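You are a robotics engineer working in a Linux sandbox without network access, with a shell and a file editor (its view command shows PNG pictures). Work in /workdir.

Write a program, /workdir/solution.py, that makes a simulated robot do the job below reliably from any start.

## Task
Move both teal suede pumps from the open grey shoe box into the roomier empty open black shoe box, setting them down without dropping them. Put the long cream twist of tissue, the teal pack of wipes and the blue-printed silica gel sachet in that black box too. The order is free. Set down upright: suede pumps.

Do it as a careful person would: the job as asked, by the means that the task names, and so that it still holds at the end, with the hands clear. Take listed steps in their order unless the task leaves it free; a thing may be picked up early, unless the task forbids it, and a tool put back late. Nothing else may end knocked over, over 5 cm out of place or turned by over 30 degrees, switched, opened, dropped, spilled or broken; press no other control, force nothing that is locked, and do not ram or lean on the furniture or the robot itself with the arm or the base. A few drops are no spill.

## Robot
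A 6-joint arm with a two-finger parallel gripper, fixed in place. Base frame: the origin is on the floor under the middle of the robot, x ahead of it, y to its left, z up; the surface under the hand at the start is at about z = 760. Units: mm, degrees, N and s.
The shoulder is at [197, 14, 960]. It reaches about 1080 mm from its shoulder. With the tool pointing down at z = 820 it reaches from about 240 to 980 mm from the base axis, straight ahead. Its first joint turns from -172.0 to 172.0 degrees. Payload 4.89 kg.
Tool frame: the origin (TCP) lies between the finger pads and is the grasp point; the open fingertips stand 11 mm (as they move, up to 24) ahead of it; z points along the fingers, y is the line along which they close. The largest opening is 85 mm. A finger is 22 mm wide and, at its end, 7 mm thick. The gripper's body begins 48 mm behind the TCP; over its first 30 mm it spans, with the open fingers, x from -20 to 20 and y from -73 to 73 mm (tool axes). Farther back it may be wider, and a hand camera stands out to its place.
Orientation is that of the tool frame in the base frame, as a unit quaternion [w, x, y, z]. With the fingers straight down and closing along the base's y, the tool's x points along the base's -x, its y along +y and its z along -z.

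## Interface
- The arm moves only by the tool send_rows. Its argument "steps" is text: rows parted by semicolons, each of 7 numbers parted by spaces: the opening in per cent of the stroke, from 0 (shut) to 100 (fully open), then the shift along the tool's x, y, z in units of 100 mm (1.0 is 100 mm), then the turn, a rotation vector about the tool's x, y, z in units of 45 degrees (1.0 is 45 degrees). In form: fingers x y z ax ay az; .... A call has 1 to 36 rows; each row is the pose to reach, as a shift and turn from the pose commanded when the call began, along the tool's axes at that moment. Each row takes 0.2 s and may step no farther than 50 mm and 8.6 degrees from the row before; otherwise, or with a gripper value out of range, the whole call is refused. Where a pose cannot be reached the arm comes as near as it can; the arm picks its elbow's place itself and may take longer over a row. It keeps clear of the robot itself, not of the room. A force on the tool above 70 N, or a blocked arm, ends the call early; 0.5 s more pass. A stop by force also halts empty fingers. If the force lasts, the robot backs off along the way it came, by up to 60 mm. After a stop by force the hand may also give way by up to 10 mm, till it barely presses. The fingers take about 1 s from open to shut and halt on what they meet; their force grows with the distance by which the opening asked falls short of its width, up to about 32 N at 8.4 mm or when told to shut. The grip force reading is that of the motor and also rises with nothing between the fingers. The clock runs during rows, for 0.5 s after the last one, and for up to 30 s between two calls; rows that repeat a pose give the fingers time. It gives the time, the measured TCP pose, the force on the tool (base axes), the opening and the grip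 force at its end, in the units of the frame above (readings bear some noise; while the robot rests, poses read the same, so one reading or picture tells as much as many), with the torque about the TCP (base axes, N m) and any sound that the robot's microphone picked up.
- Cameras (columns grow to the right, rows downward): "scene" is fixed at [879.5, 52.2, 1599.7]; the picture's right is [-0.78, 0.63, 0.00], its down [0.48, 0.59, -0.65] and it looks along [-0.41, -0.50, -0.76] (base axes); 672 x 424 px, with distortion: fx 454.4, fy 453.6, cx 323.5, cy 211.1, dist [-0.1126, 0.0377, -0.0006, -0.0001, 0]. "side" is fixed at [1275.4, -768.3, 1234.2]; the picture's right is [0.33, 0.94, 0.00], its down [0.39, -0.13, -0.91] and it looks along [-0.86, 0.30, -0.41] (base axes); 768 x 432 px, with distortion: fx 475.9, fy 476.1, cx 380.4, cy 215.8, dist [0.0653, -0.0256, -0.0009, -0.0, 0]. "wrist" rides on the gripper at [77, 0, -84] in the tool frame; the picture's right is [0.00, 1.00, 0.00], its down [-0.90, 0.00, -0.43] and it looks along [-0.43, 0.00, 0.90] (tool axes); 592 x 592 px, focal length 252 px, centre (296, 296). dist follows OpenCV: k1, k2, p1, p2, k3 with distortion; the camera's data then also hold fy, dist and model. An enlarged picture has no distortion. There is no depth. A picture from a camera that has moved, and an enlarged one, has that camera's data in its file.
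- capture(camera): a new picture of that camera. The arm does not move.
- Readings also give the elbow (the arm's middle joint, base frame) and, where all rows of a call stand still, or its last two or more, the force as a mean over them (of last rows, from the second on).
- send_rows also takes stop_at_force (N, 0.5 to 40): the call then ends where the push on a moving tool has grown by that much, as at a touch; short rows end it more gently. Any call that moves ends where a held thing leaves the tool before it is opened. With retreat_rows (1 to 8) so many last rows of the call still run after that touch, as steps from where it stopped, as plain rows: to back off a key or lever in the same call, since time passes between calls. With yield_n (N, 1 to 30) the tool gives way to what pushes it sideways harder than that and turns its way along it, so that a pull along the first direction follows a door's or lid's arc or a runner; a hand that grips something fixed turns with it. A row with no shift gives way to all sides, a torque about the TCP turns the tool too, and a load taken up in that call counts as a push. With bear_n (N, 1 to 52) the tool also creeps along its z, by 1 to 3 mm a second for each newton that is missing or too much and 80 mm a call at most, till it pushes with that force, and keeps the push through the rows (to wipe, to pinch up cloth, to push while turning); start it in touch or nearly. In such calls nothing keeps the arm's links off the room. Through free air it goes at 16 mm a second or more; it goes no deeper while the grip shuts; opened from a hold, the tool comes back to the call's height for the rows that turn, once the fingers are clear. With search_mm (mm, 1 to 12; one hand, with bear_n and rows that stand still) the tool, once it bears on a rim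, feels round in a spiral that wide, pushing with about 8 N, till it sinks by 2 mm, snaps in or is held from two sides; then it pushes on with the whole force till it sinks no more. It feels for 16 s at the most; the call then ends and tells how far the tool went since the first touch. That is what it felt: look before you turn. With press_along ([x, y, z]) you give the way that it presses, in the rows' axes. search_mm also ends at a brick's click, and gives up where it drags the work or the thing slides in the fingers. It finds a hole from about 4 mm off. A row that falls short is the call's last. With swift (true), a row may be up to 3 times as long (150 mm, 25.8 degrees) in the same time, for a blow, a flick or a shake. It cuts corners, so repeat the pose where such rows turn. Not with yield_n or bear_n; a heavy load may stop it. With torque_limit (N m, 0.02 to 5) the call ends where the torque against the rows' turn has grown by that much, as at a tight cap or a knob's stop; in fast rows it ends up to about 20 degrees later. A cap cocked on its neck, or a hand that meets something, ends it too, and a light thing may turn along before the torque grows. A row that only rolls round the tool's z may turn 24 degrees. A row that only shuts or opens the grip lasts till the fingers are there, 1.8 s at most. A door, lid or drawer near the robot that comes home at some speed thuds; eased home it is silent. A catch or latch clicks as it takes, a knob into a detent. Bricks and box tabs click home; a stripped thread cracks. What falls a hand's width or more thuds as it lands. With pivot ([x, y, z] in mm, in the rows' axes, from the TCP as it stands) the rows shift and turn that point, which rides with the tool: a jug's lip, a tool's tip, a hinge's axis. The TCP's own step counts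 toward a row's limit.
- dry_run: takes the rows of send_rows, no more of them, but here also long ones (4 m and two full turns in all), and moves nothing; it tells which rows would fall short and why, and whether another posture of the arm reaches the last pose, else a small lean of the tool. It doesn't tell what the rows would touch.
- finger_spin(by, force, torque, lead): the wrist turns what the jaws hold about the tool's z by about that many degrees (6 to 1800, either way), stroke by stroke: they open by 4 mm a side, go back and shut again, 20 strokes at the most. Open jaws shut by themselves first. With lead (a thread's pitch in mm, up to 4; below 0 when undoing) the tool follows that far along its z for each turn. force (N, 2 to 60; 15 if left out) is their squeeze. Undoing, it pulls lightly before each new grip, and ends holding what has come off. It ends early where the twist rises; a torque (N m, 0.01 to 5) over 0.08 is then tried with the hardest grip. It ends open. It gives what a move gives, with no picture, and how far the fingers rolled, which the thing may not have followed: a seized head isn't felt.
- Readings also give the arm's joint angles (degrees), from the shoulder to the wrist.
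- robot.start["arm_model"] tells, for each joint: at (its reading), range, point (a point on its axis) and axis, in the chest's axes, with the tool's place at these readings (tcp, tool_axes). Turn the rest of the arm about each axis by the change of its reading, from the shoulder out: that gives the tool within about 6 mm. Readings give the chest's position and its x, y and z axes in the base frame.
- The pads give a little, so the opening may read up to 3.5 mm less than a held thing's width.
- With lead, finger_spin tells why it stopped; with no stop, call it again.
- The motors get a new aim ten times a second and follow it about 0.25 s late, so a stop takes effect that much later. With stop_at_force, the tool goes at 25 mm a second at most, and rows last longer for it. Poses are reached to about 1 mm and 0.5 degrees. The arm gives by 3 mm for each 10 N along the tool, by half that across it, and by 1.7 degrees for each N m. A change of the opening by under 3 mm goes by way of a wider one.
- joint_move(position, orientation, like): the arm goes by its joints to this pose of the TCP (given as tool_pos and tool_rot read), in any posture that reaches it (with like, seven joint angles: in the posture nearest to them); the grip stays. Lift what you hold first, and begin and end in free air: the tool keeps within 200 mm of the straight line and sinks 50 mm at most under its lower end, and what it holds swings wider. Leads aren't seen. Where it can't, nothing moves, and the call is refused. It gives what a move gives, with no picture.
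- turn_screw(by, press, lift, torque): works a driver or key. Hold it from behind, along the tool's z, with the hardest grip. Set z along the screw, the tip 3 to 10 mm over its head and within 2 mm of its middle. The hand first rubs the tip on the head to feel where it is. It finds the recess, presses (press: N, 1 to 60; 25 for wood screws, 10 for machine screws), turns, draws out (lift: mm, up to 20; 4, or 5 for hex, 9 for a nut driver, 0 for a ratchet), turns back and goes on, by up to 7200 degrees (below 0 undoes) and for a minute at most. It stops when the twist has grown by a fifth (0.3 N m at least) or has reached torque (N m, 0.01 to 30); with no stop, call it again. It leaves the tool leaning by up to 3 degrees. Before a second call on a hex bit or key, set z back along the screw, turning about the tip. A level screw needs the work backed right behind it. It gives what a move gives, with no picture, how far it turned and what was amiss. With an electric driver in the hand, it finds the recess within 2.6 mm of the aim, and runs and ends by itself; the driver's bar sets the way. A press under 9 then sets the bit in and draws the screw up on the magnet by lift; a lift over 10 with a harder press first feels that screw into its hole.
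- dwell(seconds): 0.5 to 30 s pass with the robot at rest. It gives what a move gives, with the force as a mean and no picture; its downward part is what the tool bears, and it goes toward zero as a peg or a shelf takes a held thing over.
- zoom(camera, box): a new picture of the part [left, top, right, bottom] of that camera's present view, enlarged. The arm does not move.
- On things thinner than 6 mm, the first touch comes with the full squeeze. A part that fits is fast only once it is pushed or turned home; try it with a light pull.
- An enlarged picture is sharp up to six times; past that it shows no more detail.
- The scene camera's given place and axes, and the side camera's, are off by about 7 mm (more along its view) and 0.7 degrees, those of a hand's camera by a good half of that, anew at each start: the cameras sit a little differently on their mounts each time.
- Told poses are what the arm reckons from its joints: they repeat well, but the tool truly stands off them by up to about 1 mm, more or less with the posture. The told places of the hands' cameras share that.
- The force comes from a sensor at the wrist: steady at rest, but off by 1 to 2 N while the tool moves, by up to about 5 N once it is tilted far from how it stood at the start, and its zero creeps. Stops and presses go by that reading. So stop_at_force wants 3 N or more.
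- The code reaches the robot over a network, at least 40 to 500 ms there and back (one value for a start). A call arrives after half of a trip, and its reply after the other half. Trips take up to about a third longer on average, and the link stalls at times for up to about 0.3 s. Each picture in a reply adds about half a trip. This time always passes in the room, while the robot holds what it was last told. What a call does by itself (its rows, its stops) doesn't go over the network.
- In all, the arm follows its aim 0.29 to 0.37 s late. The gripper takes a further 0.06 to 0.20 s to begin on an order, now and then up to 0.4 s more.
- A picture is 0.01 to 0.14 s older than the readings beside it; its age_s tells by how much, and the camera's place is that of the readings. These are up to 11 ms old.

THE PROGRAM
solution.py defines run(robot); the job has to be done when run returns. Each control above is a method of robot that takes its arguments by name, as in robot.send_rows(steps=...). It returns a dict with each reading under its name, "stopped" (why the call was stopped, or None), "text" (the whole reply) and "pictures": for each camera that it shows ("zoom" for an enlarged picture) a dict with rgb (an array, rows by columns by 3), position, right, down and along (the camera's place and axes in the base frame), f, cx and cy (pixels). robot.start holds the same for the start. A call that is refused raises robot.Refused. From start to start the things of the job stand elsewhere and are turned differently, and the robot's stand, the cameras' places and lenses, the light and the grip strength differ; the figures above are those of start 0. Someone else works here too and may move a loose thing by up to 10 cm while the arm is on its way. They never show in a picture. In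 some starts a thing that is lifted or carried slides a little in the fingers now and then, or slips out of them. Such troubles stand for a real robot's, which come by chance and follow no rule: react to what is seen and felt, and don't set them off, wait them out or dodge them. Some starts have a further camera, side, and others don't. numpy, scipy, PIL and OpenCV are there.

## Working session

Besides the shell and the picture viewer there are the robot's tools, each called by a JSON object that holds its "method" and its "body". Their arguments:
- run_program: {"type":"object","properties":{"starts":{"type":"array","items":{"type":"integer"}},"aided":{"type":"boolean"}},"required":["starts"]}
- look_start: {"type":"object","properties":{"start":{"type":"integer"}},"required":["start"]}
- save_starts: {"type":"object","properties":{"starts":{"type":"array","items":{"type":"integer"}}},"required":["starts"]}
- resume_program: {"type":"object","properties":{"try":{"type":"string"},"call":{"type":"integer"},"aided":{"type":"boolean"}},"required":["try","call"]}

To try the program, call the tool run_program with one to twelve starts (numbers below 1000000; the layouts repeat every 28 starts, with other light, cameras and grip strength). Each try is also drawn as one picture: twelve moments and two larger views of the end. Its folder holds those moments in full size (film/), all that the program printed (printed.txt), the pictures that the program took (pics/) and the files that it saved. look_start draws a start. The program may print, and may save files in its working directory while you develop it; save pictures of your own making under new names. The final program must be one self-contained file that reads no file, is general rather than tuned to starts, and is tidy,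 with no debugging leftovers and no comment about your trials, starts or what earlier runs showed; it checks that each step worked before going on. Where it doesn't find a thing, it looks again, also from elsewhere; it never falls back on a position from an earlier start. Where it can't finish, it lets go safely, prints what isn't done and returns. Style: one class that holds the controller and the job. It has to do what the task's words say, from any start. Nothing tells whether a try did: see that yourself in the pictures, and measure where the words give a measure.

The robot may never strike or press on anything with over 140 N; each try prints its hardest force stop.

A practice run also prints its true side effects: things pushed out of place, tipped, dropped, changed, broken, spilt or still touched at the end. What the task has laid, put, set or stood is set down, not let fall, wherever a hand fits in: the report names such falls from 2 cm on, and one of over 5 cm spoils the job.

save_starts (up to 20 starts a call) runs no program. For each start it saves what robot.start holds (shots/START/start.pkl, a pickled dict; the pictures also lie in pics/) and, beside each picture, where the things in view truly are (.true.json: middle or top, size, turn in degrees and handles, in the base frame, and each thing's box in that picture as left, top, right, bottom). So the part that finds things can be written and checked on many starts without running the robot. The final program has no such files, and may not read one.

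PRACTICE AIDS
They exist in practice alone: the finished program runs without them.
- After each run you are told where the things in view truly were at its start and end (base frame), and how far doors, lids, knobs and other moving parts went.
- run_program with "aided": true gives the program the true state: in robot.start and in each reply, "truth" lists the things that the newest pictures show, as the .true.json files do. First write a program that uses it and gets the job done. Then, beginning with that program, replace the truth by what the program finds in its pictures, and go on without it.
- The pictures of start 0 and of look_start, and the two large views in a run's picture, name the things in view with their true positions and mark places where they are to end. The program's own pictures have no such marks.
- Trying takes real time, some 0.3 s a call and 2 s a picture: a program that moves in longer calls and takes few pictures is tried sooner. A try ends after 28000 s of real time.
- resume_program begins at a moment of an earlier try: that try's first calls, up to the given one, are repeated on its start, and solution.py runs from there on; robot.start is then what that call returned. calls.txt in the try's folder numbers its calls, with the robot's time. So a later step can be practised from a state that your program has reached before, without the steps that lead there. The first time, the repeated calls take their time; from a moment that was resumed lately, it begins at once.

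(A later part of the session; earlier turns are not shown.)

```bash
cd /workdir/dev && cat wrap.py mk.sh offline.py data.py common.py tile.py; ls; ls ../runs
```

```text
# ---- development wrapper
import time, traceback
def _log(*a): print(*a, file=open('dbg.txt', 'a'))
def _short(v):
    if isinstance(v, np.ndarray) and v.shape == (4, 4): return '<%.0f %.0f %.0f y%.0f t%.0f>' % (*v[:3, 3], yaw_of(v), min(tilt_of(v), 180 - tilt_of(v)))
    if isinstance(v, tuple): return '(' + ' '.join(_short(x) for x in v) + ')'
    if isinstance(v, list): return '[%d]' % len(v)
    if isinstance(v, SimpleNamespace): return 'ns' if not hasattr(v, 'opening') else 'G%s o%d c%.1f' % (_short(v.pose), v.opening, v.cost)
    if isinstance(v, (float, np.floating)): return '%.2f' % v
    return str(v)
_depth = [0]
def _trace(name):
    f = getattr(Packer, name)
    def g(self, *a, **k):
        head = '  ' * _depth[0] + name + ' ' + ' '.join(_short(x) for x in a) + ' ' + ' '.join(f'{n}={_short(x)}' for n, x in k.items())
        big = name in ('pack', 'find', 'pick', 'place', 'let_go', 'drag', 'survey', 'inspect', 'right_up')
        if big: _log(head)
        _depth[0] += big
        try: r = f(self, *a, **k)
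        except Exception as e:
            _log(head, 'RAISED', repr(e))
            if name in ('pick', 'place', 'find', 'survey'): print('T', name, a, e)
            raise
        finally: _depth[0] -= big
        if name == 'send':
            q = self.reading; _log('  ' * _depth[0] + '.', q['time'], _short(a[0][-1]), '->', _short(self.pose()), 'F', q['ft_force'], 'w', q['grip_width'], (q['stopped'] or '')[:90].replace('the force on the tool changed by as much as was asked; the commanded pose now lies on', 'TOUCH'), [l for l in q['text'].split('\n') if 'sound' in l or 'heard' in l] or '')
        elif not big: _log(head, '=>', _short(r))
        return r
    setattr(Packer, name, g)
for _n in ('pack', 'find', 'pick', 'place', 'let_go', 'drag', 'survey', 'inspect', 'send', 'spot', 'confirm', 'fit', 'fit_pump', 'choose_grasp', 'lower', 'feel_hold'): _trace(_n)
_look = Packer.look
def _look2(self):
    self.n = getattr(self, 'n', 0) + 1; _log('  ' * _depth[0] + 'LOOK', self.n); return _look(self)
Packer.look = _look2
#!/bin/bash
cd /workdir/dev; cat core.py wrap.py "$@" > ../solution.py
import sys; from data import *
import core; from core import *
from types import SimpleNamespace
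def reading(T,w): return dict(tool_pos=T[:3,3],tool_rot=np.roll(Rotation.from_matrix(T[:3,:3]).as_quat(),1),grip_width=w)
def trueT(t,n):
    p,yaw,tr=t[n]; return flat(*p,yaw)@shift(-5.5*PUMPS.get(n,0),0,0)
def err(T,U,n):
    m=360 if n in PUMPS else 90 if n=='sachet' else 180
    return np.round([np.linalg.norm(T[:2,3]-U[:2,3]),abs((yaw_of(T)-yaw_of(U)+m/2)%m-m/2)],1)
res={}
def rec(k,*v): res.setdefault(k,[]).append(np.hstack(v).astype(float))
for run in RUNS[int(sys.argv[1])::int(sys.argv[2])]:
    L=load(run); raw=pickle.load(open(run+'/log.pkl','rb')); P=Packer(SimpleNamespace(start=raw[0][2])); t0=time.time()
    V=[P.view(e['pic'],reading(e['T'],85)) for e in L[:6]]; P.calibrate(V); V=V[1:]
    P.bay=P.chart(V); tr=L[5]['truth']; o=tr['left'][0][:2]-(572,-668); F=inv(P.bay.frame)
    A=apply(F,[(320+o[0],-874+o[1],0),(923+o[0],-282+o[1],0)])
    rec('bay',yaw_of(P.bay.frame),A[:,1]-145,P.bay.low-(A[0,0]+95),P.bay.high-(A[1,0]-95))
    for n in (*BOXES,'sachet','tissue','wipes'):
        ok=P.spot(n,V); rec('survey '+n,ok,err(P.at[n],trueT(tr,n),n) if ok else (0,0))
    g=P.view(L[7]['pic'],reading(L[7]['T'],85))
    rec('grey1 grey',P.spot('grey',[g],near=P.at['grey']),err(P.at['grey'],trueT(tr,'grey'),'grey'))
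    for n in PUMPS:
        ok=P.spot(n,[g],near=P.at['grey']); rec('grey1 '+n,ok,err(P.at[n],trueT(tr,n),n) if ok else (0,0),P.fit_pump(n,[g],trueT(tr,n))[0])
    k=-1
    for e in L[8:]:
        k+=e['tag']=='over'; n=ORDER[max(k,0)]; tr=e['truth']
        if e['tag']=='shut':
            hold=inv(e['T'])@trueT(tr,n)
        if e['tag'] in('up','arrived'):
            P.held,P.hold=n,hold; P.reading=reading(e['T'],GRIPPED[n]); v=P.view(e['pic'],P.reading)
            if n in PUMPS:
                sc,T=P.fit_pump(n,[v],e['T']@hold,(1,2,3),inv(hold)@turn(Z,90)); c=apply(T,(5.5*PUMPS[n],0,41))
                rec('hold '+n,sc,c-tr[n][2]['centre'],tilt_of(T)-tr[n][2]['tilt'])
            if e['tag']=='arrived':
                B=trueT(tr,'black'); P.at['black']=B; sc,T=P.fit('black',[v],B,False); hits=0
                for d in ((25,0),(0,25),(-25,0),(0,-25),(60,30),(-40,-70)):
                    P.at['black']=B@shift(*d,0); hits+=P.confirm('black',[v],9)
                P.at['black']=B; rec('arrived '+n,sc,err(T,B,'black'),P.confirm('black',[v],9),hits)
            P.held=None
        if e['tag'] in('black0','black_right','black_tissue','end'):
            v=P.view(e['pic'],reading(e['T'],85)); ok=P.spot('black',[v],near=P.at['black']); rec(e['tag']+' box',ok,err(P.at['black'],trueT(tr,'black'),'black'))
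            end=L[-1]['truth']
            for m in ORDER:
                T=trueT(end,m); T[2,3]=end[m][2]['centre'][2]-SIZE[m][2]/2
                sc,U=P.fit_pump(m,[v],T) if m in PUMPS else P.fit(m,[v],T,False)
                P.at[m]=T; rec(e['tag']+' '+m,sc,err(U,T,m),P.confirm(m,[v]))
    print(num(run),'%.0fs'%(time.time()-t0),end=' ',flush=True)
np.set_printoptions(precision=2); print()
for k,v in res.items(): v=np.array(v); print(k,'min',v.min(0),'max',v.max(0))
import numpy as np, cv2, pickle, glob, re, time, sys
from scipy.spatial.transform import Rotation
np.set_printoptions(precision=1,suppress=True,linewidth=170)
RUNS=sorted(glob.glob('/workdir/runs/009_*')+glob.glob('/workdir/runs/010_*'),key=lambda s:int(s.split('start')[-1]))
NAMES = {'left suede pump': 'left', 'right suede pump': 'right', 'tissue twist': 'tissue', 'sealed wipes pack': 'wipes', 'silica gel sachet': 'sachet', 'leather pump box': 'black'}
def truths(r):
    out={}
    for t in r.get('truth',[]):
        n=NAMES.get(t['name'],'grey' if t['name']=='shoe box' and t['size'][0]<140 else None)
        if n: out[n]=(np.array([*t['centre'][:2],t['foot_top_z'][0]]),t['yaw']+(90 if n in('tissue','wipes') else 0),t)
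    return out
def load(run):
    log=pickle.load(open(run+'/log.pkl','rb')); known={}; out=[]
    for tag,T,r in log:
        known={**known,**truths(r)}
        out.append(dict(tag=tag,T=T,pic=r['pictures']['wrist'],truth=known,seen=truths(r)))
    first=out[5]['truth']
    for e in out[:5]: e['truth']=first
    return out
def num(run): return int(run.split('start')[-1])
import numpy as np, cv2, pickle, json, glob
from scipy.spatial.transform import Rotation as Rot
np.set_printoptions(precision=2,suppress=True,linewidth=160)
def qR(q): return Rot.from_quat([q[1],q[2],q[3],q[0]]).as_matrix()
def proj(c,P):
    P=np.atleast_2d(P)-c['position']
    X=P@np.array([c['right'],c['down'],c['along']]).T
    x=X[:,0]/X[:,2]; y=X[:,1]/X[:,2]
    if c.get('dist') is not None:
        k1,k2,p1,p2,k3=c['dist']; r2=x*x+y*y; k=1+k1*r2+k2*r2**2+k3*r2**3
        x,y=x*k+2*p1*x*y+p2*(r2+2*x*x),y*k+p1*(r2+2*y*y)+2*p2*x*y
    return np.c_[c['f']*x+c['cx'],c.get('fy',c['f'])*y+c['cy']]
def start(s): return pickle.load(open(f'/workdir/shots/{s}/start.pkl','rb'))
def truth(s):
    th={}
    for f in glob.glob(f'/workdir/shots/{s}/pics/*.true.json'):
        for t in json.load(open(f))['things']: th.setdefault(t['name'],t)
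    return th
import sys, cv2, numpy as np
out=sys.argv[1]; cols=int(sys.argv[2]); size=int(sys.argv[3])
ims=[]
for f in sys.argv[4:]:
    im=cv2.imread(f); k=size/max(im.shape[:2]); im=cv2.resize(im,None,fx=k,fy=k,interpolation=cv2.INTER_CUBIC if k>1 else cv2.INTER_AREA)
    cv2.putText(im,f.split('/')[-1][:-4],(5,20),0,0.6,(0,255,255),1); ims.append(im)
h=max(i.shape[0] for i in ims); w=max(i.shape[1] for i in ims)
ims=[cv2.copyMakeBorder(i,0,h-i.shape[0],0,w-i.shape[1],0) for i in ims]
while len(ims)%cols: ims.append(np.zeros_like(ims[0]))
cv2.imwrite(out,np.vstack([np.hstack(ims[i:i+cols]) for i in range(0,len(ims),cols)]))
aided.py
armov.py
ba.py
base.py
bay0.py
box.py
box2.py
cal.py
camvar.py
common.py
core.py
data.py
dist.py
ex1.py
ex2.py
ex3.py
gr.py
hold0.py
logtile.py
m_scene0.png
m_scene1.png
m_scene2.png
m_side0.png
m_side1.png
m_side2.png
m_wrist0.png
m_wrist1.png
m_wrist2.png
mk.sh
mont.py
mounts.pkl
offline.py
ov.py
pat.py
per.py
plantest.py
shoe.pkl
shoe.py
shoefit.py
show.sh
small0.py
summ.py
t.png
teal.py
tile.py
tri.py
wrap.py
003_start0
004_start6
005_start6
006_start0
007_start0
008_start0
009_start1
009_start12
009_start14
009_start2
009_start26
009_start3
009_start7
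009_start9
010_start100
010_start101
010_start102
010_start103
010_start104
010_start105
010_start106
010_start107
010_start109
010_start111
010_start120
010_start122
011_start28
011_start29
011_start32
```

```bash
cd /workdir/runs; cat 011_start29/dbg.txt | cut -c1-190
```

```text
survey  
  . 2.8 <323 -495 1160 y118 t0> -> <323 -495 1160 y118 t0> F [-0.4, -0.3, 0.2] w 85.2  
  LOOK 1
  . 6.4 <631 -186 1160 y162 t0> -> <630 -183 1159 y162 t0> F [-0.1, -0.6, 0.0] w 85.2  
  LOOK 2
  . 9.4 <551 -344 1100 y-135 t0> -> <551 -344 1100 y-135 t0> F [0.5, -0.1, 0.7] w 85.2  
  LOOK 3
  . 15.2 <476 -375 1100 y50 t0> -> <477 -375 1100 y50 t0> F [0.2, 0.0, 0.3] w 85.2  
  LOOK 4
  . 19.5 <595 -482 1130 y138 t15> -> <595 -482 1130 y138 t15> F [0.1, -0.5, 0.1] w 85.2  
  LOOK 5
  fit black [5] <633 -453 760 y138 t0> strict=True => (0.70 <633 -453 760 y138 t0>)
  fit black [5] <537 -712 760 y48 t0> strict=True => (0.37 <536 -712 760 y49 t0>)
  fit black [5] <600 -423 760 y142 t0> strict=True => (0.29 <597 -420 760 y139 t0>)
  fit black [5] <662 -421 760 y138 t0> strict=True => (0.31 <658 -425 760 y138 t0>)
  spot black [5]  => True
  fit grey [5] <521 -730 760 y48 t0> strict=True => (0.55 <521 -730 760 y49 t0>)
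  fit grey [5] <616 -436 760 y138 t0> strict=True => (0.45 <615 -435 760 y138 t0>)
  fit grey [5] <699 -533 760 y128 t0> strict=True => (0.25 <699 -533 760 y126 t0>)
  fit grey [5] <646 -403 760 y138 t0> strict=True => (0.27 <641 -406 760 y138 t0>)
  spot grey [5]  => True
  fit sachet [5] <635 -177 760 y70 t0> strict=True => (0.81 <636 -178 760 y64 t0>)
  fit sachet [5] <225 -514 760 y0 t0> strict=True => (0.04 <226 -511 760 y-39 t0>)
  fit sachet [5] <555 -988 760 y0 t0> strict=True => (-0.23 <553 -988 760 y24 t0>)
  fit sachet [5] <473 -949 760 y50 t0> strict=True => (0.24 <474 -949 760 y-55 t0>)
  spot sachet [5]  => True
  fit tissue [5] <190 -555 760 y140 t0> strict=True => (0.44 <193 -553 760 y140 t0>)
  fit tissue [5] <957 -592 760 y80 t0> strict=True => (0.36 <959 -593 760 y81 t0>)
  fit tissue [5] <757 -816 760 y5 t0> strict=True => (-0.03 <739 -777 760 y33 t0>)
  fit tissue [5] <426 -385 760 y20 t0> strict=True => (0 <426 -385 760 y20 t0>)
  spot tissue [5]  => False
  fit wipes [5] <423 -385 760 y170 t0> strict=True => (0.84 <424 -386 760 y168 t0>)
  fit wipes [5] <765 -823 760 y0 t0> strict=True => (0 <765 -823 760 y0 t0>)
  fit wipes [5] <649 -955 760 y140 t0> strict=True => (0 <649 -955 760 y140 t0>)
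  fit wipes [5] <679 -716 760 y80 t0> strict=True => (0 <679 -716 760 y80 t0>)
  spot wipes [5]  => True
pack sachet 
  find sachet 
    . 40.6 <603 -247 1046 y64 t0> -> <603 -246 1046 y64 t0> F [-0.3, -0.7, 0.6] w 85.2  
    LOOK 6
    fit sachet [1] <636 -178 760 y60 t0> strict=True => (0.86 <636 -178 760 y64 t0>)
    fit sachet [1] <672 -345 760 y50 t0> strict=True => (-0.15 <672 -349 760 y50 t0>)
    fit sachet [1] <536 -366 760 y10 t0> strict=True => (-0.50 <536 -366 760 y10 t0>)
    fit sachet [1] <448 -279 760 y80 t0> strict=True => (-0.50 <448 -279 760 y80 t0>)
    spot sachet [1] near=<636 -178 760 y64 t0> => True
  pick sachet 
    choose_grasp sachet  => G<0 -0 24 y-0 t0> o55 c0.0
    . 43.1 <636 -178 926 y64 t0> -> <636 -178 926 y64 t0> F [-0.5, -1.1, 0.5] w 85.2  
    . 44.5 <636 -178 926 y64 t0> -> <636 -178 926 y64 t0> F [-0.2, -1.3, 0.5] w 55.2  
    . 49.3 <636 -178 829 y64 t0> -> <636 -178 828 y64 t0> F [0.1, -0.1, 0.5] w 55.2  
    LOOK 7
    fit sachet [1] <636 -178 760 y64 t0> False light  => (0.91 <637 -178 760 y63 t0>)
    confirm sachet [1] slack=8 => True
    . 52.1 <636 -178 787 y64 t0> -> <636 -178 787 y64 t0> F [-0.2, -0.4, 0.8] w 55.2  
    . 54.6 <636 -178 775 y64 t0> -> <636 -178 780 y64 t0> F [-0.4, -0.3, 0.9] w 55.2 stopped in row 9: the force on the tool changed by as much as was asked; the commanded pos 
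    . 55.6 <636 -178 784 y64 t0> -> <636 -178 784 y64 t0> F [0.0, -0.3, 0.2] w 55.2  
    . 57.1 <636 -178 784 y64 t0> -> <636 -178 784 y64 t0> F [-0.1, -0.2, 0.4] w 36.0  
    . 60.3 <636 -178 926 y64 t0> -> <636 -178 926 y64 t0> F [-0.4, -0.6, -0.1] w 36.0  
  place sachet 
    feel_hold None  => False
    . 66.0 <639 -397 926 y138 t0> -> <639 -397 926 y138 t0> F [-0.5, -0.2, 0.0] w 36.0  
    LOOK 8
    fit black [1] <633 -453 760 y138 t0> False light  => (0.70 <633 -452 760 y137 t0>)
    confirm black [1] slack=9 => True
    feel_hold ns  => False
    . 72.0 <639 -397 802 y138 t0> -> <639 -397 802 y138 t0> F [-0.2, -0.2, 0.3] w 36.0  
    . 75.3 <639 -397 771 y138 t0> -> <639 -398 786 y138 t0> F [-0.3, -0.5, 1.2] w 36.0 stopped in row 13: the force on the tool changed by as much as was asked; the commanded po 
    lower <639 -397 786 y138 t0> 0.00  => 0.67
    . 76.7 <639 -398 786 y138 t0> -> <639 -398 786 y138 t0> F [-0.2, -0.2, 0.3] w 46.0  
    . 79.9 <639 -397 924 y138 t0> -> <639 -398 924 y138 t0> F [-0.1, -0.3, -0.1] w 46.0  
  find sachet 
    . 81.9 <691 -504 1046 y138 t0> -> <691 -503 1046 y138 t0> F [-0.2, -0.6, 0.0] w 84.8  
    LOOK 9
    fit black [1] <634 -452 760 y138 t0> strict=True => (0.75 <634 -452 760 y138 t0>)
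    fit black [1] <761 -581 760 y136 t0> strict=True => (0.59 <761 -581 760 y138 t0>)
    fit black [1] <662 -421 760 y138 t0> strict=True => (0.36 <661 -423 760 y138 t0>)
    fit black [1] <790 -550 760 y136 t0> strict=True => (0.53 <790 -548 760 y138 t0>)
    spot black [1] near=<633 -453 760 y138 t0> => True
    fit sachet [1] <639 -396 763 y138 t0> False light  => (0.28 <638 -353 763 y140 t0>)
    fit sachet [1] <639 -396 763 y138 t0> False blue  => (0.76 <637 -397 763 y138 t0>)
    confirm sachet [1]  => True
pack left 
  find left 
    find grey 
      . 87.2 <571 -672 1046 y-131 t0> -> <571 -673 1046 y-131 t0> F [-0.1, -0.3, 0.3] w 84.8  
      LOOK 10
      fit grey [1] <521 -730 760 y50 t0> strict=True => (0.70 <519 -729 760 y49 t0>)
      fit grey [1] <567 -674 760 y48 t0> strict=True => (0.23 <568 -674 760 y47 t0>)
      fit grey [1] <515 -772 760 y32 t0> strict=True => (0.21 <517 -773 760 y33 t0>)
      fit grey [1] <697 -622 760 y141 t0> strict=True => (0.37 <697 -621 760 y139 t0>)
      spot grey [1] near=<521 -730 760 y49 t0> => True
    . 90.3 <569 -670 1046 y-131 t0> -> <570 -670 1046 y-131 t0> F [-0.2, -0.1, 0.1] w 84.8  
    LOOK 11
    fit grey [1] <519 -728 760 y50 t0> strict=True => (0.73 <519 -729 760 y49 t0>)
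    fit grey [1] <565 -672 760 y48 t0> strict=True => (0.21 <567 -673 760 y48 t0>)
    fit grey [1] <695 -622 760 y142 t0> strict=True => (0.34 <696 -620 760 y139 t0>)
    fit grey [1] <515 -773 760 y32 t0> strict=True => (0.20 <517 -772 760 y33 t0>)
    spot grey [1] near=<519 -729 760 y49 t0> => True
    fit_pump left [1] <565 -906 762 y-175 t0>  => (0 <580 -896 762 y-165 t0>)
    fit_pump left [1] <509 -755 762 y-125 t0>  => (0 <505 -754 762 y-125 t0>)
    fit_pump left [1] <529 -709 762 y55 t0>  => (0.77 <533 -708 762 y52 t0>)
    fit_pump left [1] <558 -843 762 y10 t0>  => (0 <559 -870 762 y-1 t0>)
    spot left [1] near=<519 -729 760 y49 t0> => True
  pick left 
    choose_grasp left  => G<-26 -82 70 y90 t15> o26 c3.0
    . 97.2 <583 -778 949 y142 t15> -> <582 -779 949 y142 t15> F [-0.1, -0.9, 0.1] w 84.8  
    . 99.0 <582 -779 949 y142 t15> -> <582 -778 949 y142 t15> F [0.2, -0.8, 0.1] w 26.0  
    . 102.8 <583 -778 877 y142 t15> -> <583 -778 878 y142 t15> F [-0.1, -1.1, 0.8] w 26.0  
    LOOK 12
    fit_pump left [1] <533 -708 762 y52 t0>  => (0.62 <533 -707 762 y53 t0>)
    confirm left [1] slack=8 => True
    . 105.9 <583 -778 832 y142 t15> -> <583 -778 832 y143 t15> F [0.2, -1.3, 0.2] w 26.0  
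    . 107.4 <583 -778 832 y143 t15> -> <582 -778 833 y143 t15> F [-0.4, -1.7, 1.1] w 6.8  
    . 110.2 <583 -778 949 y142 t15> -> <582 -778 950 y142 t15> F [-0.2, -1.0, -1.9] w 6.8  
  place left 
    LOOK 13
    fit_pump left [1] <533 -707 879 y52 t0> (1 2 3) <-26 -82 70 y0 t15>  => (0.56 <532 -706 881 y52 t3>)
    feel_hold ns  => False
    . 114.9 <585 -518 972 y48 t15> -> <586 -518 972 y48 t15> F [0.2, -0.4, -1.2] w 6.8  
    LOOK 14
    fit black [1] <634 -452 760 y138 t0> False light  => (0.86 <633 -454 760 y138 t0>)
    confirm black [1] slack=9 => True
    fit_pump left [1] <660 -473 901 y-42 t0> (1 2 3) <-26 -82 70 y0 t15>  => (0.46 <662 -471 909 y-42 t6>)
    feel_hold ns  => False
    . 121.0 <585 -518 848 y48 t15> -> <585 -519 849 y48 t15> F [0.1, 0.0, -0.9] w 6.8  
    . 124.3 <585 -518 817 y48 t15> -> <586 -518 833 y48 t14> F [-0.3, 0.0, 1.8] w 6.8 stopped in row 13: the force on the tool changed by as much as was asked; the commanded po 
    lower <585 -518 832 y48 t15> 0.00  => 0.72
    . 125.7 <586 -518 833 y48 t14> -> <586 -518 833 y48 t15> F [0.3, 0.0, 0.9] w 22.8  
    . 128.0 <586 -518 928 y48 t15> -> <585 -518 928 y48 t15> F [-0.1, 0.4, 0.2] w 22.8  
  find left 
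    . 132.3 <692 -503 1046 y138 t0> -> <692 -503 1045 y139 t0> F [-0.6, -0.1, -0.1] w 85.2  
    LOOK 15
    fit black [1] <635 -452 760 y138 t0> strict=True => (0.72 <636 -451 760 y138 t0>)
    fit black [1] <763 -583 760 y138 t0> strict=True => (0.61 <763 -581 760 y138 t0>)
    fit black [1] <790 -550 760 y136 t0> strict=True => (0.55 <792 -549 760 y139 t0>)
    fit black [1] <705 -526 760 y132 t0> strict=True => (0.38 <705 -522 760 y133 t0>)
    spot black [1] near=<634 -452 760 y-42 t0> => True
    fit_pump left [1] <660 -473 762 y-42 t0>  => (0.80 <659 -476 762 y-43 t0>)
    confirm left [1]  => True
pack right 
  find right 
    find grey 
      . 137.6 <570 -670 1046 y-131 t0> -> <570 -670 1047 y-130 t0> F [-0.8, 0.1, -0.1] w 85.2  
      LOOK 16
      fit grey [1] <522 -730 760 y50 t0> strict=True => (0.65 <521 -729 760 y49 t0>)
      fit grey [1] <554 -695 760 y40 t0> strict=True => (0.11 <551 -698 760 y45 t0>)
      fit grey [1] <557 -579 760 y136 t0> strict=True => (0.15 <556 -582 760 y137 t0>)
      fit grey [1] <604 -531 760 y138 t0> strict=True => (0.18 <604 -531 760 y138 t0>)
      spot grey [1] near=<519 -729 760 y49 t0> => True
    . 140.5 <571 -671 1046 y-131 t0> -> <571 -671 1045 y-131 t0> F [-0.4, -0.2, 0.0] w 85.2  
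    LOOK 17
    fit grey [1] <521 -728 760 y48 t0> strict=True => (0.66 <521 -729 760 y49 t0>)
    fit grey [1] <569 -675 760 y48 t0> strict=True => (0.11 <571 -671 760 y50 t0>)
    fit grey [1] <482 -695 760 y46 t0> strict=True => (0.19 <482 -695 760 y48 t0>)
    fit grey [1] <520 -772 760 y33 t0> strict=True => (0.19 <525 -772 760 y33 t0>)
    spot grey [1] near=<521 -729 760 y49 t0> => True
    fit_pump right [1] <502 -757 762 y-130 t0>  => (0.78 <503 -757 762 y-128 t0>)
    fit_pump right [1] <563 -907 762 y-175 t0>  => (0.65 <576 -897 762 y-167 t0>)
    fit_pump right [1] <565 -845 762 y5 t0>  => (0 <567 -852 762 y3 t0>)
    fit_pump right [1] <512 -888 762 y155 t0>  => (0 <517 -892 762 y157 t0>)
    spot right [1] near=<521 -729 760 y49 t0> => True
  pick right 
    choose_grasp right  => G<-26 -86 68 y90 t0> o26 c0.0
    . 150.7 <451 -684 970 y-38 t0> -> <451 -683 970 y-38 t0> F [0.0, -0.2, 0.4] w 85.2  
    . 152.7 <451 -683 970 y-38 t0> -> <451 -683 970 y-38 t0> F [-0.1, -0.2, 0.3] w 25.5  
    . 157.3 <451 -684 875 y-38 t0> -> <451 -684 875 y-38 t0> F [-0.3, -0.2, 0.6] w 25.5  
    LOOK 18
    fit_pump right [1] <503 -757 762 y-128 t0>  => (0.86 <502 -758 762 y-128 t0>)
    confirm right [1] slack=8 => True
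    . 160.2 <451 -684 830 y-38 t0> -> <450 -684 831 y-38 t0> F [-0.4, -0.1, 0.4] w 25.5  
    . 161.7 <450 -684 831 y-38 t0> -> <451 -684 831 y-38 t0> F [1.0, -0.8, 0.9] w 6.8  
    . 164.9 <451 -684 970 y-38 t0> -> <450 -684 970 y-38 t0> F [-0.1, -0.1, -2.1] w 6.8  
  place right 
    LOOK 19
    fit_pump right [1] <502 -757 901 y-128 t0> (1 2 3) <-26 -86 68 y0 t0>  => (0.44 <505 -759 909 y-128 t4>)
    feel_hold ns  => False
    . 176.2 <680 -375 970 y-132 t0> -> <679 -375 970 y-132 t0> F [-0.6, -0.5, -1.8] w 6.8  
    LOOK 20
    fit black [1] <636 -451 760 y-42 t0> False light  => (0.73 <639 -451 760 y-42 t0>)
    confirm black [1] slack=9 => True
    fit_pump right [1] <603 -423 902 y138 t0> (1 2 3) <-26 -86 68 y0 t0>  => (0.59 <598 -429 911 y138 t7>)
    feel_hold ns  => False
    . 182.3 <680 -375 846 y-132 t0> -> <680 -375 847 y-131 t0> F [-0.4, -0.2, -1.3] w 6.8  
    . 185.6 <680 -375 815 y-132 t0> -> <680 -375 832 y-132 t0> F [-0.3, 0.2, -1.5] w 6.8 stopped in row 14: the force on the tool changed by as much as was asked; the commanded po 
    lower <680 -375 830 y-132 t0> 0.00  => 1.03
    . 187.0 <680 -375 832 y-132 t0> -> <680 -375 832 y-132 t0> F [-0.3, -0.4, 0.7] w 22.8  
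    . 189.4 <680 -375 926 y-132 t0> -> <679 -375 927 y-132 t0> F [-0.8, -0.1, 0.2] w 22.8  
  find right 
    . 193.1 <694 -502 1046 y138 t0> -> <693 -502 1045 y138 t0> F [-0.8, 0.1, 0.3] w 85.2  
    LOOK 21
    fit black [1] <637 -451 760 y140 t0> strict=True => (0.71 <636 -451 760 y139 t0>)
    fit black [1] <761 -582 760 y136 t0> strict=True => (0.62 <763 -581 760 y138 t0>)
    fit black [1] <791 -549 760 y138 t0> strict=True => (0.56 <791 -550 760 y138 t0>)
    fit black [1] <705 -523 760 y134 t0> strict=True => (0.37 <705 -521 760 y133 t0>)
    spot black [1] near=<636 -451 760 y-42 t0> => True
    fit_pump right [1] <604 -423 762 y139 t0>  => (0.80 <602 -421 762 y137 t0>)
    confirm right [1]  => True
pack tissue 
  find tissue 
    . 198.0 <279 -602 1170 y70 t0> -> <279 -602 1170 y70 t0> F [-0.1, -0.3, 0.7] w 85.2  
    LOOK 22
    . 201.2 <491 -552 1170 y128 t5> -> <490 -551 1170 y128 t5> F [-0.4, -0.2, 0.0] w 85.2  
    LOOK 23
    . 203.6 <474 -347 1170 y140 t0> -> <474 -347 1170 y140 t0> F [-0.8, -0.3, 0.4] w 85.2  
    LOOK 24
    . 206.6 <678 -329 1170 y-170 t5> -> <678 -328 1169 y-170 t5> F [-0.9, -0.4, 0.0] w 85.2  
    LOOK 25
    . 209.4 <717 -58 1170 y-145 t0> -> <717 -58 1171 y-145 t0> F [-0.5, -0.7, 0.1] w 85.2  
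    LOOK 26
    fit black [5] <636 -452 760 y140 t0> strict=True => (0.62 <636 -452 760 y138 t0>)
    fit black [5] <537 -712 760 y48 t0> strict=True => (0.35 <535 -712 760 y49 t0>)
    fit black [5] <600 -421 760 y140 t0> strict=True => (0.32 <603 -422 760 y138 t0>)
    fit black [5] <437 -752 760 y138 t0> strict=True => (0.24 <434 -752 760 y139 t0>)
    spot black [5]  => True
    fit grey [5] <520 -732 760 y50 t0> strict=True => (0.56 <520 -730 760 y49 t0>)
    fit grey [5] <618 -433 760 y140 t0> strict=True => (0.45 <617 -434 760 y139 t0>)
    fit grey [5] <659 -471 760 y136 t0> strict=True => (0.35 <657 -469 760 y138 t0>)
    fit grey [5] <581 -406 760 y140 t0> strict=True => (0.24 <583 -405 760 y138 t0>)
    spot grey [5]  => True
    fit tissue [5] <192 -552 760 y140 t0> strict=True => (0.65 <193 -553 760 y140 t0>)
    fit tissue [5] <951 -591 760 y85 t0> strict=True => (0.41 <953 -593 760 y83 t0>)
    fit tissue [5] <762 -808 760 y0 t0> strict=True => (0.11 <768 -790 760 y-7 t0>)
    fit tissue [5] <474 -930 760 y130 t0> strict=True => (0.21 <481 -925 760 y133 t0>)
    spot tissue [5]  => True
    . 225.9 <265 -527 1046 y-160 t0> -> <267 -528 1046 y-160 t0> F [-0.4, -0.2, 0.6] w 85.2  
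    LOOK 27
    fit tissue [1] <196 -553 760 y140 t0> strict=True => (0.83 <195 -552 760 y140 t0>)
    fit tissue [1] <413 -366 760 y175 t0> strict=True => (0 <413 -366 760 y175 t0>)
    fit tissue [1] <451 -419 760 y70 t0> strict=True => (0 <451 -419 760 y70 t0>)
    fit tissue [1] <47 -396 760 y135 t0> strict=True => (0 <47 -396 760 y135 t0>)
    spot tissue [1] near=<193 -553 760 y140 t0> => True
  pick tissue 
    choose_grasp tissue  => G<0 4 31 y-90 t10> o52 c2.0
    . 232.3 <192 -555 933 y50 t10> -> <191 -556 934 y50 t10> F [-0.1, -0.2, -0.1] w 85.2  
    . 233.9 <191 -556 934 y50 t10> -> <191 -556 934 y50 t10> F [-0.4, 0.0, -0.3] w 52.5  
    . 238.7 <192 -555 836 y50 t10> -> <192 -554 836 y50 t10> F [-1.0, -0.7, 0.5] w 52.5  
    LOOK 28
    fit tissue [1] <195 -552 760 y140 t0> False light  => (0.82 <195 -554 760 y140 t0>)
    confirm tissue [1] slack=8 => True
    . 241.5 <192 -555 791 y50 t10> -> <192 -556 791 y50 t10> F [-0.7, -0.2, 0.4] w 52.5  
    . 243.1 <192 -556 791 y50 t10> -> <192 -555 792 y50 t10> F [-0.3, 0.2, 2.6] w 31.2  
    . 246.4 <192 -555 933 y50 t10> -> <192 -555 933 y50 t10> F [-0.7, -0.2, -0.3] w 30.8  
  place tissue 
    feel_hold None  => False
    . 251.5 <633 -498 933 y46 t9> -> <633 -498 932 y46 t10> F [-0.4, -0.6, 0.2] w 30.8  
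    LOOK 29
    fit black [1] <636 -452 760 y-42 t0> False light  => (0.73 <636 -453 760 y-42 t0>)
    confirm black [1] slack=9 => True
    feel_hold ns  => False
    . 256.3 <633 -498 839 y46 t9> -> <633 -498 839 y46 t10> F [-0.1, -0.4, 0.6] w 30.8  
    . 258.8 <633 -498 778 y46 t9> -> <632 -498 828 y46 t9> F [-0.3, -0.8, 1.0] w 30.8 stopped in row 9: the force on the tool changed by as much as was asked; the commanded pos 
    lower <633 -498 823 y46 t9> -30.00  => 5.42
    . 260.2 <632 -498 828 y46 t9> -> <632 -498 828 y46 t9> F [-0.1, -0.5, 0.9] w 40.5  
    . 262.8 <632 -498 928 y46 t9> -> <632 -498 928 y46 t9> F [-0.2, -0.8, 0.0] w 40.5  
  find tissue 
    . 266.8 <694 -503 1046 y138 t0> -> <693 -503 1047 y139 t0> F [-0.7, -0.6, 0.5] w 85.2  
    LOOK 30
    fit black [1] <637 -452 760 y140 t0> strict=True => (0.72 <636 -451 760 y139 t0>)
    fit black [1] <758 -581 760 y135 t0> strict=True => (0.59 <762 -581 760 y138 t0>)
    fit black [1] <791 -550 760 y138 t0> strict=True => (0.56 <791 -550 760 y138 t0>)
    fit black [1] <709 -528 760 y132 t0> strict=True => (0.39 <708 -524 760 y132 t0>)
    spot black [1] near=<636 -452 760 y-42 t0> => True
    fit tissue [1] <634 -504 797 y137 t17> False light  => (0.92 <637 -505 798 y141 t17>)
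    confirm tissue [1]  => True
pack wipes 
  find wipes 
    . 271.1 <481 -437 1046 y138 t0> -> <481 -436 1046 y139 t0> F [-0.9, -0.3, 0.2] w 85.2  
    LOOK 31
    fit wipes [1] <426 -384 760 y170 t0> strict=True => (0.88 <425 -384 760 y169 t0>)
    fit wipes [1] <617 -429 760 y110 t0> strict=True => (0 <617 -429 760 y110 t0>)
    fit wipes [1] <276 -266 760 y140 t0> strict=True => (0 <276 -266 760 y140 t0>)
    fit wipes [1] <233 -317 760 y140 t0> strict=True => (0 <233 -317 760 y140 t0>)
    spot wipes [1] near=<424 -386 760 y168 t0> => True
  pick wipes 
    choose_grasp wipes  => G<-0 -0 24 y-90 t0> o85 c0.0
    . 274.4 <425 -384 926 y79 t0> -> <426 -384 926 y79 t0> F [-0.6, -0.4, 0.6] w 85.2  
    . 275.4 <426 -384 926 y79 t0> -> <426 -384 926 y79 t0> F [-0.8, -0.3, 0.6] w 85.2  
    . 280.2 <425 -384 829 y79 t0> -> <426 -385 829 y79 t0> F [-0.7, 0.2, 0.4] w 85.2  
    LOOK 32
    fit wipes [1] <425 -384 760 y169 t0> False light  => (0.81 <424 -391 760 y170 t0>)
    confirm wipes [1] slack=8 => True
    . 283.2 <425 -384 784 y79 t0> -> <426 -384 784 y79 t0> F [-0.7, -0.6, 0.6] w 85.2  
    . 285.4 <426 -384 784 y79 t0> -> <426 -384 784 y80 t0> F [-0.7, -0.2, 3.2] w 65.2  
    . 288.6 <425 -384 926 y79 t0> -> <425 -383 925 y79 t0> F [-1.0, 0.1, -0.5] w 65.2  
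  place wipes 
    feel_hold None  => False
    . 291.8 <618 -435 926 y139 t0> -> <617 -435 926 y139 t0> F [-0.9, -0.3, -0.2] w 65.2  
    LOOK 33
    fit black [1] <636 -451 760 y-41 t0> False light  => (0.79 <635 -451 760 y-41 t0>)
    confirm black [1] slack=9 => True
    feel_hold ns  => False
    . 297.0 <618 -435 832 y139 t0> -> <618 -434 832 y139 t0> F [-0.4, -0.5, 0.1] w 65.2  
    . 300.4 <618 -435 771 y139 t0> -> <618 -435 815 y139 t0> F [-0.6, -0.5, 0.9] w 65.2 stopped in row 14: the force on the tool changed by as much as was asked; the commanded po 
    lower <618 -435 816 y139 t0> -30.00  => -0.47
    . 301.8 <618 -435 815 y139 t0> -> <618 -435 815 y139 t0> F [-0.6, -0.1, 0.3] w 75.5  
    . 304.4 <618 -435 917 y139 t0> -> <617 -434 917 y139 t0> F [-0.5, -0.1, -0.2] w 75.5  
  find wipes 
    . 306.4 <694 -502 1046 y139 t0> -> <694 -502 1046 y139 t0> F [-0.6, 0.0, 0.0] w 85.2  
    LOOK 34
    fit black [1] <637 -451 760 y140 t0> strict=True => (0.71 <636 -451 760 y139 t0>)
    fit black [1] <758 -581 760 y135 t0> strict=True => (0.59 <763 -581 760 y138 t0>)
    fit black [1] <791 -550 760 y138 t0> strict=True => (0.55 <791 -550 760 y138 t0>)
    fit black [1] <711 -530 760 y134 t0> strict=True => (0.40 <713 -530 760 y132 t0>)
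    spot black [1] near=<636 -451 760 y-41 t0> => True
    fit wipes [1] <618 -435 792 y-131 t0> False light  => (0.75 <615 -436 792 y-128 t0>)
    confirm wipes [1]  => True
inspect {'sachet': None, 'left': None, 'right': None, 'tissue': None, 'wipes': None} 
  . 309.4 <694 -502 1046 y139 t0> -> <694 -503 1046 y139 t0> F [-0.6, 0.1, 0.1] w 85.2  
  LOOK 35
  fit black [1] <637 -451 760 y140 t0> strict=True => (0.71 <637 -452 760 y139 t0>)
  fit black [1] <758 -581 760 y135 t0> strict=True => (0.58 <763 -581 760 y138 t0>)
  fit black [1] <791 -550 760 y138 t0> strict=True => (0.56 <791 -550 760 y138 t0>)
  fit black [1] <711 -530 760 y134 t0> strict=True => (0.40 <708 -524 760 y132 t0>)
  spot black [1] near=<636 -451 760 y-41 t0> => True
  fit_pump left [1] <660 -476 762 y-43 t0>  => (0.78 <659 -476 762 y-43 t0>)
  confirm left [1]  => True
  fit_pump right [1] <603 -422 762 y137 t0>  => (0.77 <602 -421 762 y137 t0>)
  confirm right [1]  => True
  fit tissue [1] <634 -504 797 y137 t17> False light  => (0.85 <638 -505 797 y133 t17>)
  confirm tissue [1]  => True
  fit wipes [1] <618 -435 792 y-131 t0> False light  => (0.75 <615 -436 792 y-128 t0>)
  confirm wipes [1]  => True
```

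View /workdir/runs/011_start29/film.png

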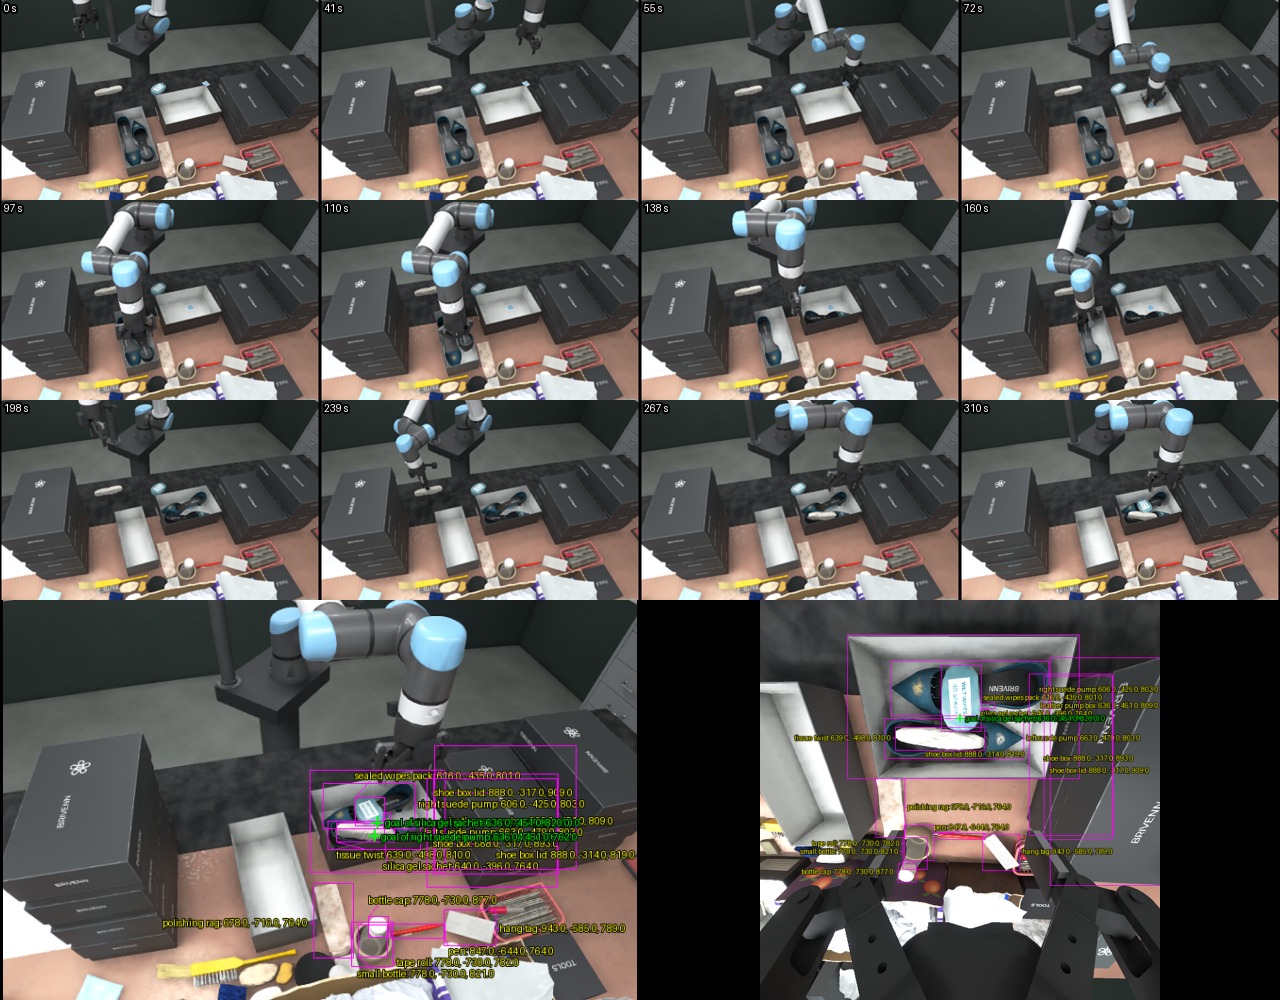

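```bash
cd /workdir/runs; grep -n -B8 -A1 "was moved" 011_start28/dbg.txt | cut -c1-170 | head -60; grep -n -B8 -A1 "was moved" 011_start32/dbg.txt | cut -c1-170 | head -24; grep -n -A14 "drag" 011_start32/dbg.txt | cut -c1-200 | head -40; ls 011_start28/pics | head -8
```

```text
162-  pick right 
163-    choose_grasp right  => G<-26 -86 68 y-90 t0> o26 c1.5
164-    . 161.1 <489 -646 970 y141 t0> -> <489 -646 971 y141 t0> F [0.6, 0.2, 0.3] w 85.1  
165-    . 163.2 <489 -646 971 y141 t0> -> <489 -646 970 y141 t0> F [0.2, -0.4, 0.4] w 25.8  
166-    . 167.9 <489 -646 875 y141 t0> -> <489 -647 876 y140 t0> F [0.2, 0.1, 0.2] w 25.8  
167-    LOOK 18
168-    fit_pump right [1] <540 -720 762 y-129 t0>  => (0 <543 -723 762 y-129 t0>)
169-    confirm right [1] slack=8 => False
170:  pick right  RAISED Trouble('it was moved')
171-  let_go  
--
186-  pick right 
187-    choose_grasp right  => G<-26 -86 68 y-90 t0> o26 c1.5
188-    . 180.6 <489 -646 970 y141 t0> -> <490 -646 970 y140 t0> F [1.1, -0.2, 0.5] w 85.1  
189-    . 182.5 <490 -646 970 y140 t0> -> <490 -646 970 y140 t0> F [0.3, -0.4, 0.3] w 25.8  
190-    . 187.2 <489 -646 875 y141 t0> -> <489 -646 876 y140 t0> F [-0.2, -0.3, 0.3] w 25.8  
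191-    LOOK 20
192-    fit_pump right [1] <540 -720 762 y-129 t0>  => (0 <544 -723 762 y-129 t0>)
193-    confirm right [1] slack=8 => False
194:  pick right  RAISED Trouble('it was moved')
195-  let_go  
--
210-  pick right 
211-    choose_grasp right  => G<-26 -86 68 y-90 t0> o26 c1.5
212-    . 199.8 <489 -645 970 y141 t0> -> <490 -646 970 y140 t0> F [-0.3, -0.3, -0.4] w 85.1  
213-    . 201.8 <490 -646 970 y140 t0> -> <490 -646 970 y141 t0> F [-0.3, -0.5, -0.4] w 26.2  
214-    . 206.5 <489 -645 875 y141 t0> -> <489 -646 876 y141 t0> F [0.3, -0.6, 0.9] w 26.2  
215-    LOOK 22
216-    fit_pump right [1] <540 -720 762 y-129 t0>  => (0 <544 -723 762 y-129 t0>)
217-    confirm right [1] slack=8 => False
218:  pick right  RAISED Trouble('it was moved')
219-  let_go  
--
234-  pick right 
235-    choose_grasp right  => G<-26 -86 68 y-90 t0> o26 c1.5
236-    . 218.4 <489 -645 970 y141 t0> -> <489 -645 970 y141 t0> F [0.0, -0.6, 0.4] w 85.1  
237-    . 220.2 <489 -645 970 y141 t0> -> <489 -645 970 y141 t0> F [0.7, 0.2, -0.2] w 25.8  
238-    . 224.9 <489 -645 875 y141 t0> -> <489 -645 876 y141 t0> F [0.1, -0.3, 0.3] w 25.8  
239-    LOOK 24
240-    fit_pump right [1] <540 -719 762 y-129 t0>  => (0 <543 -723 762 y-129 t0>)
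241-    confirm right [1] slack=8 => False
242:  pick right  RAISED Trouble('it was moved')
243-  let_go  
--
258-  pick right 
259-    choose_grasp right  => G<-26 -86 68 y-90 t0> o26 c1.5
260-    . 237.6 <489 -646 970 y141 t0> -> <490 -646 970 y141 t1> F [-0.2, -0.7, 0.3] w 84.7  
261-    . 239.5 <490 -646 970 y141 t1> -> <490 -646 970 y141 t1> F [0.1, 0.1, 0.3] w 25.8  
262-    . 244.2 <489 -646 875 y141 t0> -> <490 -646 875 y140 t0> F [0.6, -0.8, 0.3] w 25.8  
263-    LOOK 26
264-    fit_pump right [1] <540 -720 762 y-129 t0>  => (0 <543 -723 762 y-129 t0>)
265-    confirm right [1] slack=8 => False
266:  pick right  RAISED Trouble('it was moved')
267-  let_go  
--
282-  pick right 
283-    choose_grasp right  => G<-26 -86 68 y-90 t0> o26 c1.5
284-    . 256.1 <489 -646 970 y141 t0> -> <489 -646 971 y141 t0> F [-0.3, -0.2, 0.0] w 85.1  
285-    . 257.9 <489 -646 971 y141 t0> -> <489 -646 970 y141 t0> F [0.3, -0.5, 0.2] w 26.2  
286-    . 262.6 <489 -646 875 y141 t0> -> <489 -647 876 y141 t0> F [0.4, 0.0, 0.2] w 26.2  
162-  pick right 
163-    choose_grasp right  => G<-26 -86 68 y-90 t0> o26 c1.5
164-    . 152.4 <487 -648 970 y142 t0> -> <487 -648 970 y142 t0> F [0.3, -0.3, 0.0] w 85.3  
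165-    . 154.2 <487 -648 970 y142 t0> -> <487 -648 970 y142 t0> F [0.6, 0.0, 0.1] w 25.9  
166-    . 158.8 <487 -648 875 y142 t0> -> <487 -648 875 y142 t0> F [0.4, -0.2, 0.3] w 25.9  
167-    LOOK 18
168-    fit_pump right [1] <539 -721 762 y-128 t0>  => (0 <542 -723 762 y-128 t0>)
169-    confirm right [1] slack=8 => False
170:  pick right  RAISED Trouble('it was moved')
171-  let_go  
--
186-  pick right 
187-    choose_grasp right  => G<-26 -86 68 y-90 t0> o26 c1.5
188-    . 170.6 <486 -647 970 y142 t0> -> <487 -648 971 y142 t0> F [0.2, 0.1, 0.6] w 85.0  
189-    . 172.4 <487 -648 971 y142 t0> -> <487 -648 971 y142 t0> F [0.3, 0.2, 0.8] w 25.9  
190-    . 177.2 <486 -647 875 y142 t0> -> <486 -648 876 y142 t0> F [0.0, 0.0, 0.7] w 25.9  
191-    LOOK 20
192-    fit_pump right [1] <538 -720 762 y-128 t0>  => (0 <542 -723 762 y-128 t0>)
193-    confirm right [1] slack=8 => False
194:  pick right  RAISED Trouble('it was moved')
195-  let_go  
--
210-  pick right 
211-    choose_grasp right  => G<-26 -86 68 y-90 t0> o26 c1.5
359:    drag wipes 
360-      . 312.9 <601 -231 926 y105 t0> -> <600 -231 926 y105 t1> F [0.2, -0.3, 0.2] w 85.3  
361-      . 314.9 <600 -231 926 y105 t1> -> <600 -231 926 y105 t0> F [0.6, -0.2, 0.2] w 0.0  
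362-      . 319.9 <601 -231 824 y105 t0> -> <601 -232 824 y105 t0> F [0.1, -0.2, 0.4] w 0.0  
363-      . 322.8 <601 -231 798 y105 t0> -> <601 -231 811 y105 t0> F [0.5, -0.1, 1.2] w 0.0 stopped in row 11: the force on the tool changed by as much as was asked; the commanded po 
364-      . 325.8 <591 -177 811 y105 t0> -> <592 -176 810 y105 t0> F [0.7, -0.4, 0.2] w 0.0  
365-      . 328.6 <592 -176 926 y105 t0> -> <591 -177 927 y105 t0> F [0.0, -0.4, 0.3] w 0.0  
366-  find wipes 
367-    . 330.6 <606 -252 1046 y101 t0> -> <606 -253 1046 y101 t0> F [0.7, -0.1, 0.1] w 85.3  
368-    LOOK 35
369-    fit wipes [1] <600 -221 760 y140 t0> strict=True => (0.88 <601 -220 760 y130 t0>)
370-    fit wipes [1] <654 -342 760 y130 t0> strict=True => (0 <654 -342 760 y130 t0>)
371-    fit wipes [1] <743 -260 760 y60 t0> strict=True => (0 <743 -260 760 y60 t0>)
372-    fit wipes [1] <760 -374 760 y0 t0> strict=True => (0 <760 -374 760 y0 t0>)
373-    spot wipes [1] near=<591 -177 760 y131 t0> => True
--
376:    drag wipes 
377-      . 335.2 <601 -220 926 y180 t0> -> <602 -220 926 y180 t0> F [0.1, -0.1, 0.2] w 85.3  
378-      . 337.4 <602 -220 926 y180 t0> -> <602 -220 926 y180 t0> F [0.2, -0.1, 0.0] w 0.0  
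379-      . 342.4 <601 -220 824 y-180 t0> -> <601 -221 824 y180 t0> F [0.0, -0.2, 0.4] w 0.0  
380-      . 345.6 <601 -220 798 y180 t0> -> <601 -220 811 y-180 t0> F [1.0, -0.1, 0.7] w 0.0 stopped in row 13: the force on the tool changed by as much as was asked; the commanded po 
381-      . 348.6 <546 -220 811 y-180 t0> -> <546 -220 811 y-180 t0> F [0.4, 0.1, 0.4] w 0.0  
382-      . 351.4 <546 -220 926 y-180 t0> -> <546 -220 926 y-180 t0> F [0.1, -0.7, -0.2] w 0.0  
383-  find wipes 
384-    . 353.4 <622 -206 1046 y-170 t0> -> <622 -208 1046 y-170 t0> F [0.6, -0.1, 0.2] w 85.3  
385-    LOOK 36
386-    fit wipes [1] <596 -220 760 y130 t0> strict=True => (0.90 <594 -219 760 y130 t0>)
387-    fit wipes [1] <655 -347 760 y130 t0> strict=True => (0 <655 -347 760 y130 t0>)
388-    fit wipes [1] <748 -241 760 y120 t0> strict=True => (0 <748 -241 760 y120 t0>)
389-    fit wipes [1] <776 -336 760 y110 t0> strict=True => (0 <776 -336 760 y110 t0>)
390-    spot wipes [1] near=<546 -220 760 y130 t0> => True
--
393:    drag wipes 
394-      . 357.0 <594 -219 926 y180 t0> -> <594 -219 926 y-180 t0> F [0.3, -0.3, -0.1] w 85.3  
395-      . 359.0 <594 -219 926 y-180 t0> -> <594 -220 926 y-180 t0> F [0.4, -0.5, 0.4] w 0.0  
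396-      . 364.0 <594 -219 824 y-180 t0> -> <595 -219 825 y-180 t0> F [-0.3, -0.3, 0.8] w 0.0  
397-      . 367.1 <594 -219 798 y-180 t0> -> <595 -219 811 y180 t0> F [0.4, 0.1, 1.7] w 0.0 stopped in row 12: the force on the tool changed by as much as was asked; the commanded po 
398-      . 370.3 <605 -165 811 y180 t0> -> <604 -165 811 y180 t0> F [0.2, 0.2, 0.5] w 0.0  
399-      . 373.1 <604 -165 926 y180 t0> -> <604 -166 926 y180 t1> F [0.0, 0.0, 0.0] w 0.0  
400-  find wipes 
000_scene.json
000_scene.png
000_side.json
000_side.png
000_wrist.json
000_wrist.png
002_wrist.json
002_wrist.png
```

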